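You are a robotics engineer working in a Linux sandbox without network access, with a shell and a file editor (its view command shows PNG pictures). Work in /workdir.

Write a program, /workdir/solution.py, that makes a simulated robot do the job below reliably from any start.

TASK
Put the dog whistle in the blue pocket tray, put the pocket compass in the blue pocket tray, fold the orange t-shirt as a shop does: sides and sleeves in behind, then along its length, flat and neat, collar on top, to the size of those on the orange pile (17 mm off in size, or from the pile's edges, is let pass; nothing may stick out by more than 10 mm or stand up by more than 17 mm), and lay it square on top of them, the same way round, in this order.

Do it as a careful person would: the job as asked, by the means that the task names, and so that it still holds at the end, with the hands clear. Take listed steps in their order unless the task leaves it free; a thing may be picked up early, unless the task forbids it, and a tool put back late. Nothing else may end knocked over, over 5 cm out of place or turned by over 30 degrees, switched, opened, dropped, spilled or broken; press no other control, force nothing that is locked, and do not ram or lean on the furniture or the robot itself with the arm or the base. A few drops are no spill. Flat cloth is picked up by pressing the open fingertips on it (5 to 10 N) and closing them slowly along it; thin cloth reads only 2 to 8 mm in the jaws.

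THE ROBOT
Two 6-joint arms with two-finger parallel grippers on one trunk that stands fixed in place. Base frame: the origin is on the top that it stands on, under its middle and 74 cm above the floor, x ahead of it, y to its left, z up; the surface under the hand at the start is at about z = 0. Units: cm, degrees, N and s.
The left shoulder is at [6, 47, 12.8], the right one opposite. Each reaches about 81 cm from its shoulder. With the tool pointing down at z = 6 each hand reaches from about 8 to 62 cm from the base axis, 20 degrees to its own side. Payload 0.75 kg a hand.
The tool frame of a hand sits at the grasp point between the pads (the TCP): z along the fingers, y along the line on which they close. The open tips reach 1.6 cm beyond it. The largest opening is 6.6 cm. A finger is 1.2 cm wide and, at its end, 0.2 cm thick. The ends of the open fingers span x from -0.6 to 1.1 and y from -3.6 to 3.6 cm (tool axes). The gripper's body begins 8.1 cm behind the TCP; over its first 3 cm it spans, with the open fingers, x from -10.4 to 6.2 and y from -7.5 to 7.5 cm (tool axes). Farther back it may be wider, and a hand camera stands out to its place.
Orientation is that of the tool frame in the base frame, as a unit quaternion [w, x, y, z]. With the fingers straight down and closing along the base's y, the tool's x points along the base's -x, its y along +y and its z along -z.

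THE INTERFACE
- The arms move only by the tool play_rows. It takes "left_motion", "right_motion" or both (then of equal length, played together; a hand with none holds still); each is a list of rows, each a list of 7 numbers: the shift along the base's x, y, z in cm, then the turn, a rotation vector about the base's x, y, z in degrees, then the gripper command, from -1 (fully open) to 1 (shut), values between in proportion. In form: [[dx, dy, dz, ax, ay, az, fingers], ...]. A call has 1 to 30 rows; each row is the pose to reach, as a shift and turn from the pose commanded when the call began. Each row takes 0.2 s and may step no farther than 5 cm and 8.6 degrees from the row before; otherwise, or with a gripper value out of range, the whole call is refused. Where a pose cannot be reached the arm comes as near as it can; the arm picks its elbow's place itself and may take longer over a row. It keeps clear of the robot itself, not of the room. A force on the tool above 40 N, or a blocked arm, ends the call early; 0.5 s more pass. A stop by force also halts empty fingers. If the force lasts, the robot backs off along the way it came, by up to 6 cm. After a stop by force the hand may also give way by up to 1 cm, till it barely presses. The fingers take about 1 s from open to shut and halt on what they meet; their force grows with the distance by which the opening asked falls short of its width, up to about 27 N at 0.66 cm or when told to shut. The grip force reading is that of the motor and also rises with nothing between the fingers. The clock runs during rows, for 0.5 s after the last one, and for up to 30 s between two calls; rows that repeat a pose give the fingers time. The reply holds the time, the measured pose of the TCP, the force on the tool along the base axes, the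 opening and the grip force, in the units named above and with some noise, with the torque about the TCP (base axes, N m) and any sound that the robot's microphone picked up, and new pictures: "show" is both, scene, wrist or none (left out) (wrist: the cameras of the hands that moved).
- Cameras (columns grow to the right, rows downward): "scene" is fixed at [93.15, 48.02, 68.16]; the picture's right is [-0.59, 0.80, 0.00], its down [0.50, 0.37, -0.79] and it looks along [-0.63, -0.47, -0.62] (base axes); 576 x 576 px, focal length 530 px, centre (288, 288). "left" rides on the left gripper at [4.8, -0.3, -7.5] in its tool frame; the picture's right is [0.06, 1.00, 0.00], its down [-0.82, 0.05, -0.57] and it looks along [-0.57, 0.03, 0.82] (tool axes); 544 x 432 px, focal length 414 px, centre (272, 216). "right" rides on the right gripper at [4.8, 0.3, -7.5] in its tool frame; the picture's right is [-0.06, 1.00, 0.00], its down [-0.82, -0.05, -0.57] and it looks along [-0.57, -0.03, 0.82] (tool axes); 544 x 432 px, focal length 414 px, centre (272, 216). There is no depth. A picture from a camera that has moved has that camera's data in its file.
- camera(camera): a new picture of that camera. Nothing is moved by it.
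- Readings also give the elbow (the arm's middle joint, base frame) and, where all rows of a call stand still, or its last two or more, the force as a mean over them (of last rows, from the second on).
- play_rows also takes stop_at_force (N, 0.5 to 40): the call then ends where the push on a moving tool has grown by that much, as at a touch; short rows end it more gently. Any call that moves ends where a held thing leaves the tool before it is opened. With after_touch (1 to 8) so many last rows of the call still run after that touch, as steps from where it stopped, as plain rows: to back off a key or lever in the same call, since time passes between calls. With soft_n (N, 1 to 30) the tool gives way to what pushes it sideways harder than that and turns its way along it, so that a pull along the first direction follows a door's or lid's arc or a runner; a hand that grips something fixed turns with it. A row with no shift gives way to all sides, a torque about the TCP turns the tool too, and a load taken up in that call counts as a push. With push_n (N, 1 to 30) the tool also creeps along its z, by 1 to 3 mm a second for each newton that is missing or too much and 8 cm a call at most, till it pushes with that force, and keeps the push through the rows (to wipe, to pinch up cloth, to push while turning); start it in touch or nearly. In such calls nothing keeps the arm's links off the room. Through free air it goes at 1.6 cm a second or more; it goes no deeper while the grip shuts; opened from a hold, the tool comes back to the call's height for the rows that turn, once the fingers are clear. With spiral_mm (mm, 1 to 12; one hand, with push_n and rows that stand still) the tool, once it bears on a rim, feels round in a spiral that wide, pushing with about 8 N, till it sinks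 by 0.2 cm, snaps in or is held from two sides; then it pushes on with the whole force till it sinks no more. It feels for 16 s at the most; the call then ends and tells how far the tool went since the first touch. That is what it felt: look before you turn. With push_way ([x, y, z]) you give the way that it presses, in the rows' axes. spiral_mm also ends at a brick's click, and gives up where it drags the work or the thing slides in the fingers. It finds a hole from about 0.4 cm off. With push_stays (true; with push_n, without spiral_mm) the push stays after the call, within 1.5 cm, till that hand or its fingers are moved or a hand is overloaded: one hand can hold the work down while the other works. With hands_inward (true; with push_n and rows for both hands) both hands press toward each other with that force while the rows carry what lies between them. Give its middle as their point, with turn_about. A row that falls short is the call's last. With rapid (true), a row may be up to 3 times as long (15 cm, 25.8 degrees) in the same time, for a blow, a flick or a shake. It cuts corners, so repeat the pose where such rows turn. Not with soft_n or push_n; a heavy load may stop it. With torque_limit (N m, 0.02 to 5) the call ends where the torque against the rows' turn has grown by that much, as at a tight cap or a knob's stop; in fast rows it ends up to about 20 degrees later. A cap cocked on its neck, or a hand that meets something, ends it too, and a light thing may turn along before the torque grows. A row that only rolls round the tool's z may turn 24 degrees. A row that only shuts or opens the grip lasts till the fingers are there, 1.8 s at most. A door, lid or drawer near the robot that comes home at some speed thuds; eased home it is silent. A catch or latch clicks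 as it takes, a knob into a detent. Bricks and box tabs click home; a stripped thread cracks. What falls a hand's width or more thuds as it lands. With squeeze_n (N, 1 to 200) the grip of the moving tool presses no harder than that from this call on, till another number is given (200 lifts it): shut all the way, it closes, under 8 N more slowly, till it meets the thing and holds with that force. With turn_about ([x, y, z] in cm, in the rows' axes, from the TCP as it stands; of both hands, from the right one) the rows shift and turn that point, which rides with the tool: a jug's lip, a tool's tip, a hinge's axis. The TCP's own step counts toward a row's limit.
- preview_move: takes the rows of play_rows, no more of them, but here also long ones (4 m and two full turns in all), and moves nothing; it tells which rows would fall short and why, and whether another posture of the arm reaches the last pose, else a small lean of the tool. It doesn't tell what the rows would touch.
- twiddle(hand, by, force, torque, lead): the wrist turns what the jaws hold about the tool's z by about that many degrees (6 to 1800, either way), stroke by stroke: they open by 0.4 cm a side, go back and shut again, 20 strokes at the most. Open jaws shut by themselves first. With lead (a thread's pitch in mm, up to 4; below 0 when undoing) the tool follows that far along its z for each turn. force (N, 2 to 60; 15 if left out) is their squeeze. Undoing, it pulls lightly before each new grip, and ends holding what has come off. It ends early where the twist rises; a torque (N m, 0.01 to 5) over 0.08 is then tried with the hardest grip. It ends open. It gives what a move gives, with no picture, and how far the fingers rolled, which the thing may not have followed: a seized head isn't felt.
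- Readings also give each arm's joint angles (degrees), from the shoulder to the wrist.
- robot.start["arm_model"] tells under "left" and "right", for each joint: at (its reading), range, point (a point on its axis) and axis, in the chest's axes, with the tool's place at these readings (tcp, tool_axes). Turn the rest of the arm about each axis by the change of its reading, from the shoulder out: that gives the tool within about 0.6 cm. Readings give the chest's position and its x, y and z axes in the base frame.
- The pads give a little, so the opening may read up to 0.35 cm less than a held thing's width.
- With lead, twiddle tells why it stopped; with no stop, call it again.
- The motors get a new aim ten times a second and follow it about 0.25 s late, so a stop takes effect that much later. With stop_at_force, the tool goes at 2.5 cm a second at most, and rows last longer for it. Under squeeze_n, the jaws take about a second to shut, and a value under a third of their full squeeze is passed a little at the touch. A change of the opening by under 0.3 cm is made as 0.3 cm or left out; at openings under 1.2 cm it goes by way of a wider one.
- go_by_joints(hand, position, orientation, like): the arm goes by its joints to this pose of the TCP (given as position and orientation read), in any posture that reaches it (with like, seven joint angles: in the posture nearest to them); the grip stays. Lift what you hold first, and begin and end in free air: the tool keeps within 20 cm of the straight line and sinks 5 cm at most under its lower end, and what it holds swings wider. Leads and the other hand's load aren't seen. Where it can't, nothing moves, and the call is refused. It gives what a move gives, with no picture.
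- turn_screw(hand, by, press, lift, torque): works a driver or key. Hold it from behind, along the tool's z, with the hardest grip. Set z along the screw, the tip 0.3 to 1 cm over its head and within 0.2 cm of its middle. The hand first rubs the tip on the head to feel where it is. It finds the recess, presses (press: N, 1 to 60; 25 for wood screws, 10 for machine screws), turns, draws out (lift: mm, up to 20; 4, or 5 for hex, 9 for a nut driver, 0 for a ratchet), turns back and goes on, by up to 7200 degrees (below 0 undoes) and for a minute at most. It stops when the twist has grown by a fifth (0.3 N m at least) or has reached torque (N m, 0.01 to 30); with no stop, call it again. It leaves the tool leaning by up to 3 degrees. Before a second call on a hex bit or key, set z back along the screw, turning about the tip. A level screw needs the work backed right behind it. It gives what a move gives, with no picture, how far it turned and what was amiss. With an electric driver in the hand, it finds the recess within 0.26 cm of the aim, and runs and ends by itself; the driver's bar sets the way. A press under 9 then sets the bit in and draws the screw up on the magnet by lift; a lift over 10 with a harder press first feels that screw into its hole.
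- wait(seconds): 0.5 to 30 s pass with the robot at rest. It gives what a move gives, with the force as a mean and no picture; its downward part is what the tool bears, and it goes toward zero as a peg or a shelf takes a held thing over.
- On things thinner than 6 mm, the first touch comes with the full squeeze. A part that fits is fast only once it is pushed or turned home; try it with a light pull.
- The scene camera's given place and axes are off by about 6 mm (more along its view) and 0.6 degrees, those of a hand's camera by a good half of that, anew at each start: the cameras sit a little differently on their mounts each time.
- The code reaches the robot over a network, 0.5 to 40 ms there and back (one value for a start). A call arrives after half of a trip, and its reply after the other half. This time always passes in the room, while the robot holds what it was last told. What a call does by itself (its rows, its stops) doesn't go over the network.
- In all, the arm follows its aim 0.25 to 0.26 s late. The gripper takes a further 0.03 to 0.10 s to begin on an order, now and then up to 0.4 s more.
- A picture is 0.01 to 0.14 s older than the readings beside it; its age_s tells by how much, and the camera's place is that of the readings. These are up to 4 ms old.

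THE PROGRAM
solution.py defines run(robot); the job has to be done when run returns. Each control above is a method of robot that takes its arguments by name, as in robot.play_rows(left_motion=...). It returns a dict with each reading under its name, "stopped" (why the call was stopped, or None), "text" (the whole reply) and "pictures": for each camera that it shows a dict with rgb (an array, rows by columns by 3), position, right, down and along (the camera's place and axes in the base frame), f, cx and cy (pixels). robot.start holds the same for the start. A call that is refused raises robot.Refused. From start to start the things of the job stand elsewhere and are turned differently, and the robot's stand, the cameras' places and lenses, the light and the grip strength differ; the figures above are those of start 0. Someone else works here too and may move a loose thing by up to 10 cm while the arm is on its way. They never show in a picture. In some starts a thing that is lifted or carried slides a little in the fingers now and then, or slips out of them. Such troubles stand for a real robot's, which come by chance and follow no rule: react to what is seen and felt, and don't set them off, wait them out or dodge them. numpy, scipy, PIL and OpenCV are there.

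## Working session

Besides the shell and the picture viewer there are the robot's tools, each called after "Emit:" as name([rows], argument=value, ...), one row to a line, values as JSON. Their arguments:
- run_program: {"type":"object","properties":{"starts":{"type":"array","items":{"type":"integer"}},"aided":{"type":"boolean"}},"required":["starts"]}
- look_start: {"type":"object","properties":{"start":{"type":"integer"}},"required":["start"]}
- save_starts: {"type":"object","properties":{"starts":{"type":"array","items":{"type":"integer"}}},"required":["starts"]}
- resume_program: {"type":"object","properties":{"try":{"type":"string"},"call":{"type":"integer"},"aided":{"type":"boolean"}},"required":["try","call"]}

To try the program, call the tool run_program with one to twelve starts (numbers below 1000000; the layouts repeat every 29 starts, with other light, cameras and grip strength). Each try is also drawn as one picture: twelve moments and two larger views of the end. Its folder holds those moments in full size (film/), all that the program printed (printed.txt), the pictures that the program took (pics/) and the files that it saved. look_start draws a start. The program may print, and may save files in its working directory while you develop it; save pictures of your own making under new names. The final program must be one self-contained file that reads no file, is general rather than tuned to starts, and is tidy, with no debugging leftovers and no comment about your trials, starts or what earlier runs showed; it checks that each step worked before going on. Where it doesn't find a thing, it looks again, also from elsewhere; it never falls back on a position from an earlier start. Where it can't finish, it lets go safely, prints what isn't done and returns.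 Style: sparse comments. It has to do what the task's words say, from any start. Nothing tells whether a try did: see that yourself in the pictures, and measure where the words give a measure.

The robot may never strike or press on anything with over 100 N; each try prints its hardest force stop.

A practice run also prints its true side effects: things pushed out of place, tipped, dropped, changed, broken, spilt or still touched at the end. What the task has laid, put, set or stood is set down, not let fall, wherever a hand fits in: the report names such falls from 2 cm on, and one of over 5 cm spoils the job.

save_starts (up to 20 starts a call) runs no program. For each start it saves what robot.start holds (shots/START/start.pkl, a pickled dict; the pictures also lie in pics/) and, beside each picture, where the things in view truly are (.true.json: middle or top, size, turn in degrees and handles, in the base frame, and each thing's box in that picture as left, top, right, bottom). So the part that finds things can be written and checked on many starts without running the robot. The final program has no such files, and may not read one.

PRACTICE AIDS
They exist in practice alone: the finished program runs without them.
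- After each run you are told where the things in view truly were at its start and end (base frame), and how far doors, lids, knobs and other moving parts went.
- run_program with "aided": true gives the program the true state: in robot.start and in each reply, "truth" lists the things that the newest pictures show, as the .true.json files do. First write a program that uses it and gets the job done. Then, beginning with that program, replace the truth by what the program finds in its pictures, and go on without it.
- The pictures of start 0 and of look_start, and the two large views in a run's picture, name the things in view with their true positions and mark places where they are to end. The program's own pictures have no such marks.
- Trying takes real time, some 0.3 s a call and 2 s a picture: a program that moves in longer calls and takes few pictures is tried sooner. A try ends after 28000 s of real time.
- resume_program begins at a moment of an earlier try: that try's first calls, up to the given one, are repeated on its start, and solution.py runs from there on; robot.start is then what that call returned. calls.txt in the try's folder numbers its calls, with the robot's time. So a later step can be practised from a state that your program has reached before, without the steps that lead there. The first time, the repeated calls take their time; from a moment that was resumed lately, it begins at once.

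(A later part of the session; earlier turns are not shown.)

Emit:
run_program(starts=[0,5,6,9,10,11,16,21,22,25,26], aided=true)

```text
start 0: the program ran to its end; ended at 227 s after 130 calls; force stops 0; side effects: none; picture: runs/014_start0/film.png
truly, at the start (base frame, cm): dog whistle middle [50.6, -10.0, 0.9], turned -24.0 degrees; blue pocket tray top [51.2, -25.1, 0.4], turned 71.0 degrees; pocket compass middle [43.4, 0.5, 0.9], turned -152.0 degrees; orange t-shirt middle [43.9, 33.8, 2.2], its own corners (two of the hem, then the upper outer ends) [[48.2, 31.9, 0.1], [44.6, 35.2, 2.2], [52.4, 27.4, 0.3], [46.9, 41.3, 0.1]], the middle of its top edge [34.1, 25.8, 0.4], 24% lying open; folded orange t-shirt middle [24.2, -27.4, 3.1], turned 77.0 degrees; folded orange t-shirt middle [23.3, -27.3, 1.0], turned 75.0 degrees; pocket tray middle [51.2, -25.1, 1.4], turned 71.0 degrees
truly, at the end (base frame, cm): dog whistle middle [50.7, -27.8, 1.3], turned -8.0 degrees; blue pocket tray top [51.1, -25.0, 0.4], turned 70.0 degrees; pocket compass middle [52.3, -21.3, 1.3], turned -173.0 degrees; orange t-shirt middle [32.9, 6.1, 1.3], its own corners (two of the hem, then the upper outer ends) [[12.6, 5.9, 2.1], [27.7, 11.6, 0.2], [41.0, 6.9, 4.1], [39.6, 10.6, 1.2]], the middle of its top edge [50.5, 8.2, 0.2], 36% lying open
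EXC <run_path>.Mishap: the hem is out of reach

start 5: the program ran to its end; ended at 246 s after 130 calls; force stops 0; side effects: youth tee is still touched; picture: runs/014_start5/film.png
truly, at the start (base frame, cm): dog whistle middle [41.4, -6.8, 0.9], turned 159.0 degrees; blue pocket tray top [51.0, -23.0, 0.4], turned 57.0 degrees; pocket compass middle [47.0, 5.7, 0.9], turned 15.0 degrees; orange t-shirt middle [43.4, 36.5, 2.2], its own corners (two of the hem, then the upper outer ends) [[46.8, 33.4, 0.1], [44.5, 37.7, 2.2], [49.3, 27.6, 0.3], [48.7, 42.6, 0.1]], the middle of its top edge [31.5, 32.3, 0.4], 24% lying open; folded orange t-shirt middle [24.8, -27.7, 3.1], turned 75.0 degrees; pocket tray middle [51.0, -23.0, 1.4], turned 57.0 degrees; folded orange t-shirt middle [23.9, -27.7, 1.0], turned 72.0 degrees
truly, at the end (base frame, cm): dog whistle middle [48.8, -25.5, 1.3], turned 175.0 degrees; blue pocket tray top [51.0, -23.0, 0.4], turned 57.0 degrees; pocket compass middle [52.6, -20.3, 1.3], turned 5.0 degrees; orange t-shirt middle [29.1, 12.5, 0.9], its own corners (two of the hem, then the upper outer ends) [[9.8, 8.7, 1.8], [8.8, 15.4, 1.8], [39.4, 8.0, 1.7], [38.8, 16.9, 1.6]], the middle of its top edge [49.4, 14.1, 0.3], 47% lying open; folded orange t-shirt middle [24.8, -27.7, 3.1], turned 75.0 degrees; folded orange t-shirt middle [23.9, -27.7, 1.0], turned 72.0 degrees
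EXC <run_path>.Mishap: the arms would meet

start 6: the program ran to its end; ended at 214 s after 113 calls; force stops 0; side effects: none; picture: runs/014_start6/film.png
truly, at the start (base frame, cm): dog whistle middle [43.5, 3.5, 0.9], turned 128.0 degrees; blue pocket tray top [46.1, -23.2, 0.4], turned 100.0 degrees; pocket compass middle [51.3, 3.5, 0.9], turned 173.0 degrees; orange t-shirt middle [44.0, 38.2, 2.2], its own corners (two of the hem, then the upper outer ends) [[47.1, 34.8, 0.1], [45.2, 39.2, 2.2], [49.2, 28.8, 0.3], [49.8, 43.8, 0.1]], the middle of its top edge [31.8, 34.8, 0.4], 24% lying open; pocket tray middle [46.1, -23.2, 1.4], turned 100.0 degrees; folded orange t-shirt middle [23.9, -28.1, 3.1], turned 70.0 degrees; folded orange t-shirt middle [23.0, -28.4, 1.0], turned 68.0 degrees
truly, at the end (base frame, cm): dog whistle middle [45.9, -27.0, 1.3], turned -55.0 degrees; blue pocket tray top [46.0, -23.1, 0.4], turned 100.0 degrees; pocket compass middle [45.6, -20.0, 1.3], turned 178.0 degrees; orange t-shirt middle [30.6, 12.5, 0.7], its own corners (two of the hem, then the upper outer ends) [[12.1, 6.7, 1.9], [8.0, 23.3, 1.1], [38.0, 28.5, 1.0], [38.3, 16.7, 0.9]], the middle of its top edge [51.3, 12.4, 0.2], 69% lying open; folded orange t-shirt middle [23.9, -28.1, 3.1], turned 70.0 degrees; folded orange t-shirt middle [23.0, -28.4, 1.0], turned 68.0 degrees; pocket tray middle [46.0, -23.1, 1.4], turned 100.0 degrees
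EXC <run_path>.Mishap: the arms would meet

start 9: the program ran to its end; ended at 212 s after 115 calls; force stops 0; side effects: none; picture: runs/014_start9/film.png
truly, at the start (base frame, cm): dog whistle middle [44.2, -8.6, 0.9], turned 98.0 degrees; blue pocket tray top [49.6, -25.1, 0.4], turned 113.0 degrees; pocket compass middle [24.8, 3.0, 0.9], turned 167.0 degrees; orange t-shirt middle [33.4, 36.7, 2.2], its own corners (two of the hem, then the upper outer ends) [[36.5, 33.2, 0.1], [34.6, 37.7, 2.2], [38.5, 27.3, 0.3], [39.2, 42.3, 0.1]], the middle of its top edge [21.2, 33.4, 0.4], 24% lying open; folded orange t-shirt middle [23.0, -27.2, 3.1], turned 72.0 degrees; folded orange t-shirt middle [22.1, -27.4, 1.0], turned 70.0 degrees; pocket tray middle [49.6, -25.1, 1.4], turned 113.0 degrees
truly, at the end (base frame, cm): dog whistle middle [50.9, -28.0, 1.3], turned 38.0 degrees; blue pocket tray top [49.6, -25.1, 0.4], turned 113.0 degrees; pocket compass middle [48.6, -22.1, 1.3], turned 168.0 degrees; orange t-shirt middle [30.1, 11.8, 0.7], its own corners (two of the hem, then the upper outer ends) [[10.3, 6.1, 1.6], [7.7, 21.9, 1.2], [34.1, 26.4, 0.1], [38.4, 13.5, 1.7]], the middle of its top edge [50.8, 10.4, 0.2], 68% lying open; folded orange t-shirt middle [23.0, -27.2, 3.1], turned 72.0 degrees; folded orange t-shirt middle [22.1, -27.4, 1.0], turned 70.0 degrees; pocket tray middle [49.6, -25.1, 1.4], turned 113.0 degrees
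EXC <run_path>.Mishap: the arms would meet

start 10: the program ran to its end; ended at 91 s after 52 calls; force stops 0; side effects: wash compass was dropped, not set down; pocket compass was let fall 10 cm into its place; picture: runs/014_start10/film.png
truly, at the start (base frame, cm): dog whistle middle [48.5, -10.3, 0.9], turned 80.0 degrees; blue pocket tray top [49.0, -30.8, 0.4], turned 106.0 degrees; pocket compass middle [25.9, -6.6, 0.9], turned 35.0 degrees; orange t-shirt middle [33.2, 35.2, 2.2], its own corners (two of the hem, then the upper outer ends) [[37.1, 32.7, 0.1], [34.0, 36.6, 2.2], [40.6, 27.5, 0.3], [37.3, 42.2, 0.1]], the middle of its top edge [22.3, 28.8, 0.4], 23% lying open; folded orange t-shirt middle [24.0, -28.4, 3.1], turned 79.0 degrees; folded orange t-shirt middle [23.0, -28.2, 1.0], turned 76.0 degrees; pocket tray middle [49.0, -30.8, 1.4], turned 106.0 degrees
truly, at the end (base frame, cm): dog whistle middle [50.0, -33.5, 1.3], turned 40.0 degrees; blue pocket tray top [49.0, -30.8, 0.4], turned 106.0 degrees; pocket compass middle [33.6, -9.8, 0.9], turned 44.0 degrees; orange t-shirt middle [33.2, 35.2, 2.2], its own corners (two of the hem, then the upper outer ends) [[37.1, 32.7, 0.1], [34.0, 36.6, 2.2], [40.6, 27.5, 0.3], [37.3, 42.2, 0.1]], the middle of its top edge [22.3, 28.8, 0.4], 23% lying open; pocket tray middle [49.0, -30.8, 1.4], turned 106.0 degrees; folded orange t-shirt middle [24.0, -28.4, 3.1], turned 79.0 degrees; folded orange t-shirt middle [23.0, -28.2, 1.0], turned 76.0 degrees
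EXC <run_path>.Mishap: an arm was stopped

start 11: the program ran to its end; ended at 286 s after 160 calls; force stops 0; side effects: none; picture: runs/014_start11/film.png
truly, at the start (base frame, cm): dog whistle middle [46.1, -6.5, 0.9], turned 118.0 degrees; blue pocket tray top [49.3, -26.6, 0.4], turned 106.0 degrees; pocket compass middle [35.6, 3.6, 0.9], turned -170.0 degrees; orange t-shirt middle [36.6, 30.8, 2.2], its own corners (two of the hem, then the upper outer ends) [[40.8, 29.0, 0.1], [37.1, 32.3, 2.2], [45.2, 24.6, 0.3], [39.4, 38.4, 0.1]], the middle of its top edge [26.9, 22.6, 0.4], 24% lying open; folded orange t-shirt middle [27.7, -24.9, 3.1], turned 102.0 degrees; folded orange t-shirt middle [26.7, -26.1, 1.0], turned 100.0 degrees; pocket tray middle [49.3, -26.6, 1.4], turned 106.0 degrees
truly, at the end (base frame, cm): dog whistle middle [50.4, -29.4, 1.3], turned 39.0 degrees; blue pocket tray top [49.3, -26.6, 0.4], turned 106.0 degrees; pocket compass middle [48.6, -22.9, 1.3], turned 166.0 degrees; orange t-shirt middle [34.2, -22.4, 4.6], its own corners (two of the hem, then the upper outer ends) [[21.0, -27.4, 4.8], [18.7, -25.7, 5.0], [43.8, -22.8, 5.4], [38.6, -13.6, 1.7]], the middle of its top edge [48.8, -14.2, 0.2], 35% lying open; folded orange t-shirt middle [27.7, -24.9, 3.1], turned 102.0 degrees; folded orange t-shirt middle [26.7, -26.1, 1.0], turned 100.0 degrees; pocket tray middle [49.3, -26.6, 1.4], turned 106.0 degrees

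start 16: the program ran to its end; ended at 274 s after 140 calls; force stops 0; side effects: none; picture: runs/014_start16/film.png
truly, at the start (base frame, cm): dog whistle middle [40.7, -12.6, 0.9], turned -43.0 degrees; blue pocket tray top [49.5, -31.9, 0.4], turned 78.0 degrees; pocket compass middle [26.5, 2.8, 0.9], turned -57.0 degrees; orange t-shirt middle [44.4, 37.9, 2.2], its own corners (two of the hem, then the upper outer ends) [[48.6, 35.9, 0.1], [45.1, 39.4, 2.2], [52.7, 31.2, 0.3], [47.7, 45.3, 0.1]], the middle of its top edge [34.3, 30.3, 0.4], 24% lying open; folded orange t-shirt middle [22.0, -25.6, 3.1], turned 86.0 degrees; folded orange t-shirt middle [21.0, -25.5, 1.0], turned 83.0 degrees; pocket tray middle [49.5, -31.9, 1.4], turned 78.0 degrees
truly, at the end (base frame, cm): dog whistle middle [49.2, -35.5, 1.3], turned 4.0 degrees; blue pocket tray top [49.5, -31.9, 0.4], turned 78.0 degrees; pocket compass middle [50.6, -28.5, 1.3], turned -57.0 degrees; orange t-shirt middle [28.7, 8.0, 1.1], its own corners (two of the hem, then the upper outer ends) [[16.4, 3.3, 4.1], [9.0, 11.3, 2.4], [42.2, 3.5, 1.4], [34.7, 13.2, 0.9]], the middle of its top edge [47.2, 6.3, 0.2], 39% lying open
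EXC <run_path>.Mishap: the hem is out of reach

start 21: the program ran to its end; ended at 219 s after 120 calls; force stops 0; side effects: none; picture: runs/014_start21/film.png
truly, at the start (base frame, cm): dog whistle middle [31.5, -5.3, 0.9], turned -116.0 degrees; blue pocket tray top [51.6, -28.5, 0.4], turned 73.0 degrees; pocket compass middle [48.3, 11.0, 0.9], turned 47.0 degrees; orange t-shirt middle [38.0, 36.8, 2.2], its own corners (two of the hem, then the upper outer ends) [[42.1, 34.7, 0.1], [38.7, 38.3, 2.2], [46.1, 29.9, 0.3], [41.4, 44.2, 0.1]], the middle of its top edge [27.7, 29.4, 0.4], 24% lying open; folded orange t-shirt middle [31.1, -27.0, 3.1], turned 93.0 degrees; folded orange t-shirt middle [30.0, -27.6, 1.0], turned 91.0 degrees; pocket tray middle [51.6, -28.5, 1.4], turned 73.0 degrees
truly, at the end (base frame, cm): dog whistle middle [49.6, -31.3, 1.3], turned 173.0 degrees; blue pocket tray top [51.0, -28.3, 0.4], turned 73.0 degrees; pocket compass middle [51.8, -25.4, 1.3], turned 24.0 degrees; orange t-shirt middle [30.3, 10.5, 0.9], its own corners (two of the hem, then the upper outer ends) [[13.3, 8.6, 2.0], [13.5, 20.1, 1.6], [35.6, 24.7, 1.0], [39.2, 10.2, 2.3]], the middle of its top edge [50.5, 9.4, 0.2], 59% lying open
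EXC <run_path>.Mishap: the side does not lie flat

start 22: the program ran to its end; ended at 194 s after 110 calls; force stops 0; side effects: none; picture: runs/014_start22/film.png
truly, at the start (base frame, cm): dog whistle middle [50.6, 2.1, 0.9], turned 96.0 degrees; blue pocket tray top [51.2, -29.9, 0.4], turned 88.0 degrees; pocket compass middle [43.5, -2.5, 0.9], turned 146.0 degrees; orange t-shirt middle [39.4, 28.1, 2.2], its own corners (two of the hem, then the upper outer ends) [[43.1, 25.4, 0.1], [40.3, 29.4, 2.2], [46.5, 20.1, 0.3], [43.8, 34.9, 0.1]], the middle of its top edge [28.2, 22.1, 0.4], 24% lying open; folded orange t-shirt middle [30.1, -26.9, 3.1], turned 103.0 degrees; folded orange t-shirt middle [29.0, -28.1, 1.0], turned 100.0 degrees; pocket tray middle [51.2, -29.9, 1.4], turned 88.0 degrees
truly, at the end (base frame, cm): dog whistle middle [51.3, -32.8, 1.3], turned 14.0 degrees; blue pocket tray top [51.0, -29.9, 0.4], turned 88.0 degrees; pocket compass middle [51.1, -26.7, 1.3], turned 145.0 degrees; orange t-shirt middle [30.3, 11.0, 0.7], its own corners (two of the hem, then the upper outer ends) [[11.3, 4.8, 1.8], [7.6, 19.9, 1.5], [39.8, 28.0, 0.1], [38.3, 12.9, 0.7]], the middle of its top edge [50.5, 9.4, 0.2], 68% lying open; folded orange t-shirt middle [30.1, -26.9, 3.1], turned 103.0 degrees; folded orange t-shirt middle [29.0, -28.1, 1.0], turned 100.0 degrees
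EXC <run_path>.Mishap: the arms would meet

start 25: the program ran to its end; ended at 251 s after 146 calls; force stops 0; side effects: youth tee is still touched; picture: runs/014_start25/film.png
truly, at the start (base frame, cm): dog whistle middle [46.9, -4.9, 0.9], turned 84.0 degrees; blue pocket tray top [52.1, -32.1, 0.4], turned 89.0 degrees; pocket compass middle [34.8, 9.4, 0.9], turned 146.0 degrees; orange t-shirt middle [34.7, 35.2, 2.2], its own corners (two of the hem, then the upper outer ends) [[38.3, 32.3, 0.1], [35.7, 36.4, 2.2], [41.1, 26.7, 0.3], [39.6, 41.6, 0.1]], the middle of its top edge [23.1, 30.1, 0.4], 24% lying open; folded orange t-shirt middle [29.8, -26.2, 3.1], turned 103.0 degrees; folded orange t-shirt middle [28.8, -27.4, 1.0], turned 100.0 degrees; pocket tray middle [52.1, -32.1, 1.4], turned 89.0 degrees
truly, at the end (base frame, cm): dog whistle middle [51.9, -35.5, 1.3], turned 15.0 degrees; blue pocket tray top [52.1, -32.1, 0.4], turned 89.0 degrees; pocket compass middle [52.1, -28.6, 1.3], turned 138.0 degrees; orange t-shirt middle [43.8, 9.6, 1.5], its own corners (two of the hem, then the upper outer ends) [[55.3, 9.6, 1.3], [54.4, 15.8, 0.2], [43.3, 5.7, 1.1], [42.0, 15.0, 1.0]], the middle of its top edge [52.2, 11.9, 0.2], 24% lying open; pocket tray middle [52.1, -32.1, 1.4], turned 89.0 degrees; folded orange t-shirt middle [29.8, -26.2, 3.1], turned 103.0 degrees; folded orange t-shirt middle [28.8, -27.4, 1.0], turned 100.0 degrees
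EXC <run_path>.Mishap: a hand has no cloth in it

start 26: the program ran to its end; ended at 211 s after 123 calls; force stops 1, the hardest at 40 N; side effects: youth tee is still touched; picture: runs/014_start26/film.png
truly, at the start (base frame, cm): dog whistle middle [54.9, -11.5, 0.9], turned 106.0 degrees; blue pocket tray top [51.5, -28.7, 0.4], turned 99.0 degrees; pocket compass middle [41.0, 1.8, 0.9], turned 126.0 degrees; orange t-shirt middle [38.0, 42.4, 2.2], its own corners (two of the hem, then the upper outer ends) [[42.2, 40.6, 0.1], [38.5, 43.9, 2.2], [46.6, 36.1, 0.3], [40.8, 50.0, 0.1]], the middle of its top edge [28.3, 34.2, 0.4], 24% lying open; folded orange t-shirt middle [28.7, -23.6, 3.1], turned 87.0 degrees; folded orange t-shirt middle [27.7, -23.7, 1.0], turned 85.0 degrees; pocket tray middle [51.5, -28.7, 1.4], turned 99.0 degrees
truly, at the end (base frame, cm): dog whistle middle [52.3, -32.9, 1.3], turned -36.0 degrees; blue pocket tray top [51.5, -28.7, 0.4], turned 99.0 degrees; pocket compass middle [51.0, -25.3, 1.3], turned 134.0 degrees; orange t-shirt middle [30.2, 13.2, 0.8], its own corners (two of the hem, then the upper outer ends) [[13.8, 4.5, 3.9], [11.2, 23.2, 2.2], [41.0, 27.7, 0.8], [40.1, 15.1, 3.8]], the middle of its top edge [50.2, 11.9, 0.2], 66% lying open; folded orange t-shirt middle [27.7, -23.7, 1.0], turned 85.0 degrees; folded orange t-shirt middle [28.9, -24.0, 3.1], turned 88.0 degrees; pocket tray middle [51.5, -28.7, 1.4], turned 99.0 degrees
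EXC <run_path>.Mishap: an arm was stopped
```

```bash
cd /workdir; wc -l dev/*.py tools/*; ls runs | tail -30
```

```text
    65 dev/aid.py
   122 dev/arms.py
   152 dev/base.py
   162 dev/cal.py
   249 dev/cloth.py
   225 dev/cloth_old.py
   209 dev/core.py
   101 dev/dev.py
    36 dev/e1.py
    13 dev/e10.py
    67 dev/e11.py
    74 dev/e12.py
    62 dev/e2.py
    58 dev/e3.py
    79 dev/e4.py
    19 dev/e7.py
    40 dev/e8.py
    54 dev/e9.py
    91 dev/fold.py
   127 dev/fold_old.py
     8 dev/kin.py
    85 dev/see.py
   142 dev/shirt.py
   162 dev/things.py
    72 tools/ba.py
     2 tools/build.sh
    20 tools/camerr.py
    67 tools/fit.py
    21 tools/heap.py
    11 tools/last.py
    29 tools/lib.py
    38 tools/mock.py
    16 tools/mock2.py
    13 tools/plans.py
    20 tools/rect.py
    56 tools/reg.py
    15 tools/sheet.py
    26 tools/shots.py
    19 tools/states.py
    14 tools/tex.py
  2841 total
012_start16
012_start21
012_start22
012_start25
012_start26
012_start28
012_start3
012_start5
013_start0
013_start10
013_start11
013_start16
013_start21
013_start22
013_start25
013_start26
013_start5
013_start6
013_start9
014_start0
014_start10
014_start11
014_start16
014_start21
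014_start22
014_start25
014_start26
014_start5
014_start6
014_start9
```

```bash
cd /workdir; cat dev/core.py dev/arms.py
```

```text
from dataclasses import dataclass, replace
from itertools import product

import cv2
import numpy as np
from scipy import ndimage, optimize
from scipy.spatial import cKDTree
from scipy.spatial.transform import Rotation as Rot

HANDS = ("left", "right")
SHOULDER = {"left": np.array([6.0, 47.0, 12.8]), "right": np.array([6.0, -47.0, 12.8])}
UP = np.array([0.0, 0.0, 1.0])
OPEN = 6.6


def vec(*v):
    return np.array(v, float)


def norm(v):
    return float(np.linalg.norm(v))


def unit(v):
    return np.asarray(v, float) / (norm(v) + 1e-12)


def cross(a, b):
    return vec(a[1] * b[2] - a[2] * b[1], a[2] * b[0] - a[0] * b[2], a[0] * b[1] - a[1] * b[0])


def angle(y, x):
    return float(np.degrees(np.arctan2(y, x)))


def heading(v):
    return angle(v[1], v[0])


def turned(rotvec):
    return cv2.Rodrigues(np.radians(np.asarray(rotvec, float)))[0]


def turn_of(matrix):
    return np.degrees(cv2.Rodrigues(matrix)[0].ravel())


def along(deg):
    return vec(np.cos(np.radians(deg)), np.sin(np.radians(deg)))


def left_of(v):
    return vec(-v[1], v[0])


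def wrap(a, period=360.0):
    return (a + period / 2) % period - period / 2


def at(p, z):
    return vec(p[0], p[1], z)


def bearing(hand, p):
    return heading(np.asarray(p)[:2] - SHOULDER[hand][:2])


@dataclass(frozen=True)
class Pose:
    """Fingers down with the camera facing `yaw`, then the tips leant by the vector `lean` (degrees)."""
    p: np.ndarray
    yaw: float
    lean: np.ndarray
    gap: float

    def axes(self):
        return turned((self.lean[1], -self.lean[0], 0)) @ turned((0, 0, self.yaw)) * (-1, 1, -1)

    def but(self, **changes):
        return replace(self, **changes)

    def to(self, p, z=None):
        return replace(self, p=np.asarray(p, float) if z is None else at(p, z))

    def up(self, dz):
        return self.to(self.p + dz * UP)

    def blend(self, other, t):
        return Pose(*(a + (b - a) * t for a, b in zip((self.p, self.yaw, self.lean, self.gap),
                                                      (other.p, other.yaw, other.lean, other.gap))))


def apart(a, b):
    return max(norm(b.p - a.p), 0.55 * np.hypot(b.yaw - a.yaw, norm(b.lean - a.lean)))


def pose_from(hand, p, axes, gap):
    z = axes[:, 2]
    lean = unit(z[:2]) * angle(norm(z[:2]), -z[2])
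    yaw = heading(turned((-lean[1], lean[0], 0)) @ -axes[:, 0])
    b = bearing(hand, p - 20 * z)
    return Pose(np.asarray(p, float), b + wrap(yaw - b), lean, gap)


def skeleton(hand, p, z):
    """Elbow, wrist, the shoulder's and elbow's axis, the forearm's direction and the wrist's hinge."""
    w = p - 20.0 * z - SHOULDER[hand]
    d, out = norm(w), unit(at(w, 0))
    upper = np.arctan2(w @ out, w[2]) - np.arccos(np.clip((d * d + 36.4) / (61.2 * d), -1, 1))
    elbow = 30.6 * (np.sin(upper) * out + np.cos(upper) * UP)
    fore = unit(w - elbow)
    return elbow, w, vec(-out[1], out[0], 0), fore, unit(cross(fore, z))


def joints(hand, pose):
    """Shoulder-to-wrist distance and the five joint angles after the waist."""
    _, y, z = pose.axes().T
    elbow, w, side, fore, hinge = skeleton(hand, pose.p, z)
    out = cross(side, UP)
    shoulder = angle(elbow @ out, elbow[2]) - 11.2
    return (norm(w), shoulder, angle(fore @ out, fore[2]) - shoulder, angle(cross(side, hinge) @ fore, side @ hinge),
            angle(norm(cross(fore, z)), fore @ z), angle(cross(hinge, y) @ z, hinge @ y))


def posture(hand, pose):
    return vec(bearing(hand, pose.p - 20 * pose.axes()[:, 2]), *joints(hand, pose)[1:])


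def bent(hand, p, axes, offsets):
    """Turn the six joints on by `offsets` from the posture that has the tool at p; gives the turn and the new p."""
    elbow, wrist, side, fore, hinge = skeleton(hand, p, axes[:, 2])
    total, p = np.eye(3), p - SHOULDER[hand]
    for axis, pivot, by in zip((axes[:, 2], hinge, fore, side, side, UP), (wrist, wrist, wrist, elbow, 0, 0), offsets[::-1]):
        step = turned(axis * by)
        total, p = step @ total, pivot + step @ (p - pivot)
    return total, p + SHOULDER[hand]


def strain(hand, pose):
    """Zero or less where the arm takes the pose with some room to spare."""
    d, shoulder, elbow, twist, bend, roll = joints(hand, pose)
    z = pose.axes()[:, 2]
    trunk = max(room - norm((pose.p - back * z)[:2]) for back, room in ((0, 8), (10, 15), (20, 11)))
    overhang = norm((pose.p - 20 * z - SHOULDER[hand])[:2])
    body = pose.p - 10 * z - SHOULDER[hand]
    base = min(19 - norm(body[:2]), 16 - body[2])
    return max(4 * base, 4 * (d - 58.5), shoulder - 64, -95 - shoulder, elbow - 160, abs(twist) - 85,
               bend - 116, 12 - bend, abs(roll) - 164, 4 * trunk, 4 * (9 - overhang))


def bulk(hand, pose):
    """Balls that cover the hand and the arm, as centres and radii."""
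    axes = pose.axes()
    elbow, wrist = (SHOULDER[hand] + p for p in skeleton(hand, pose.p, axes[:, 2])[:2])
    grip = [(0, 0, -3), (-7, 0, -12), (0, -4, -11), (0, 4, -11), (4, 0, -9), (-2, 0, -16)]
    return (np.vstack([pose.p + grip @ axes.T, np.linspace(wrist, elbow, 6), np.linspace(elbow, SHOULDER[hand], 4)]),
            np.r_[4, 4.5, 4.5, 4.5, 3.5, 5, [4] * 10])


def room(poses):
    """The clearance between the two arms."""
    (a, ra), (b, rb) = (bulk(h, poses[h]) for h in HANDS)
    return (np.linalg.norm(a[:, None] - b, axis=-1) - ra[:, None] - rb).min()


def eased(hand, pose, most=80.0):
    """The pose with the least further lean, outward or inward, that the arm can take."""
    if strain(hand, pose) <= 0:
        return pose
    out = along(bearing(hand, pose.p))
    best = (np.inf, pose)
    for extra in sorted(np.arange(-40, most, 2.0), key=abs):
        tried = pose.but(lean=pose.lean + extra * out)
        s = strain(hand, tried)
        if s <= 0:
            return tried
        best = min(best, (s, tried), key=lambda b: b[0])
    return best[1]


def facing(hand, p, yaw=None, gap=OPEN, lean=(0.0, 0.0), period=360.0):
    b = bearing(hand, p)
    return eased(hand, Pose(np.asarray(p, float), b if yaw is None else b + wrap(yaw - b, period), vec(*lean), gap))


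LENS = vec(4.8, 0, -7.5)
SIGHT = unit(vec(-0.53, 0, 0.85))


def view_pose(hand, target, distance, near, slants=(0, 10, 20, 30)):
    """A pose from which the hand's camera looks at target, as steeply and as close to `near` as can be."""
    best = (np.inf, None)
    b = bearing(hand, target)
    for slant in slants:
        for side in (0,) if slant == 0 else (-40, 0, 40):
            ray = at(np.sin(np.radians(slant)) * along(b + side), -np.cos(np.radians(slant)))
            base = turned(unit(cross(SIGHT, ray)) * angle(norm(cross(SIGHT, ray)), SIGHT @ ray))
            for spin in range(0, 360, 15):
                axes = turned(spin * ray) @ base
                pose = pose_from(hand, at(target, 0) - distance * ray - axes @ LENS, axes, OPEN)
                cost = 20 * max(0, strain(hand, pose)) + slant + 0.05 * abs(pose.yaw - near.yaw) + 0.2 * abs(joints(hand, pose)[3])
                best = min(best, (cost, pose), key=lambda c: c[0])
    return best[1]


def tool_reading(reply, hand):
    w, x, y, z = reply[hand + "_orientation"]
    return vec(*reply[hand + "_position"]), Rot.from_quat([x, y, z, w]).as_matrix()


class Unfinished(Exception):
    """The job can't be carried on."""


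class Mishap(Exception):
    """A step has gone wrong and can be tried again."""


class Arms:
    """Takes true poses and makes up for joint offsets, friction and sag."""
    FRICTION = vec(0.2, 0.8, 0.45, 0, 0, 0)
    SAG = vec(0, 1.5, 0, 0, 0, 0)

    def __init__(self, robot):
        self.robot, self.last, self.settled = robot, robot.start, True
        self.cal = Calibration()
        self.way = {h: np.zeros(6) for h in HANDS}
        self.trim = {h: np.zeros(3) for h in HANDS}
        self.aim = {h: self.read(h, min(OPEN, self.gap(h))) for h in HANDS}
        self.sent = {h: self.order(h, self.aim[h]) for h in HANDS}

    def gap(self, hand):
        return self.last[hand + "_grip_width"]

    def read(self, hand, gap=0.0):
        p, axes = tool_reading(self.last, hand)
        turn, p = bent(hand, p, axes, self.cal.offsets(hand))
        return pose_from(hand, p, turn @ axes, gap)

    def order(self, hand, pose):
        axes = pose.axes()
        turn, p = bent(hand, pose.p, axes, self.FRICTION * self.way[hand] - self.SAG - self.cal.offsets(hand))
        return p + self.trim[hand], turn @ axes

    def calibrate(self, shots):
        before = {h: self.read(h) for h in HANDS}
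        self.cal.fit(shots)
        for h, old in before.items():
            new = self.read(h, self.aim[h].gap)
            self.aim[h] = new.to(new.p + self.aim[h].p - old.p)
        for shot in shots:
            shot.cam = self.cal.camera(shot)

    def path(self, legs, pace):
        hands = [h for h in HANDS if any(h in leg for leg in legs)]
        now, rows = {h: self.aim[h] for h in hands}, []
        for leg in legs:
            goal = {h: leg.get(h, now[h]) for h in hands}
            n = max(leg.get("rows", 1), *(int(np.ceil(apart(now[h], goal[h]) / leg.get("pace", pace))) for h in hands))
            between = [{h: now[h].blend(goal[h], i / n) for h in hands} for i in range(1, n)]
            rows += [{h: eased(h, q) if strain(h, q) > 2 else q for h, q in row.items()} for row in between] + [goal]
            now = goal
        return rows

    def orders(self, poses, most):
        """Commands for the poses, with more put in wherever a step would be too long."""
        was, sent, rows = dict(self.aim), dict(self.sent), []
        for row in poses:
            for h, q in row.items():
                self.way[h] = np.clip(self.way[h] + posture(h, q) - posture(h, was[h]), -1, 1)
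            new = {h: self.order(h, q) for h, q in row.items()}
            steps = {h: (new[h][0] - sent[h][0], turn_of(new[h][1] @ sent[h][1].T)) for h in row}
            n = 1 + int(max(max(norm(shift) / 4.95, norm(turn) / 8.5) for shift, turn in steps.values()) / most)
            rows += [{h: (sent[h][0] + shift * i / n, turned(turn * i / n) @ sent[h][1], row[h].gap)
                      for h, (shift, turn) in steps.items()} for i in range(1, n + 1)]
            was, sent = row, new
        return rows

    def play(self, rows, options):
        motions = {h + "_motion": [[*map(float, p - self.sent[h][0]), *map(float, turn_of(axes @ self.sent[h][1].T)),
                                    float(np.clip(1 - 2 * gap / OPEN, -1, 1))] for p, axes, gap in (row[h] for row in rows)]
                   for h in rows[0]}
        self.last, self.settled = self.robot.play_rows(**motions, **options), False
        self.sent.update({h: order[:2] for h, order in rows[-1].items()})
        return not (self.last["stopped"] or "out of reach" in self.last["text"])

    def move(self, *legs, pace=4.0, **options):
        """Each leg maps hands to poses and may set its own "pace" (cm a row) or least number of "rows"."""
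        poses = self.path(legs, pace)
        if min(room({**self.aim, **row}) for row in poses) < min(0.5, room(self.aim) - 0.5):
            raise Mishap("the arms would meet")
        rapid = max(leg.get("pace", pace) for leg in legs) > 5
        rows = self.orders(poses, 3 if rapid else 1)
        if rapid:
            options["rapid"] = True
        done = all(self.play(rows[i:i + 30], options) for i in range(0, len(rows), 30))
        for h, pose in poses[-1].items():
            now = self.read(h, pose.gap)
            self.aim[h] = pose if done else now
            if self.last["stopped"]:
                self.sent[h] = tool_reading(self.last, h)
            elif "push_n" in options:
                self.aim[h] = self.aim[h].to(now.p)
                p, axes = self.order(h, self.aim[h])
                self.sent[h] = p + 0.6 * axes[:, 2], axes
            elif not done:
                self.sent[h] = self.order(h, now)
            elif pose.p[2] > 4.5:
                self.trim[h] += np.clip(0.4 * (pose.p - now.p), -0.5, 0.5)
        if not done and "stop_at_force" not in options and max(apart(self.aim[h], q) for h, q in poses[-1].items()) > 2.5:
            raise Mishap("an arm was stopped")

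    def settle(self, hands, within=0.3, axes=(1, 1, 1)):
        for _ in range(3):
            off = {h: (self.aim[h].p - self.read(h).p) * axes for h in hands}
            if max(map(norm, off.values())) < within:
                return
            for h in hands:
                self.trim[h] += np.clip(off[h], -1.2, 1.2)
            self.play(self.orders([{h: self.aim[h] for h in hands}], 1), {})

    def go(self, *legs):
        self.move(*legs, pace=9.0)

    def look(self, name):
        if not self.settled:
            self.last, self.settled = self.robot.wait(seconds=0.5), True
        shot = Shot(name, {**self.last, **self.robot.camera(camera=name)})
        shot.cam = self.cal.camera(shot)
        return shot
```

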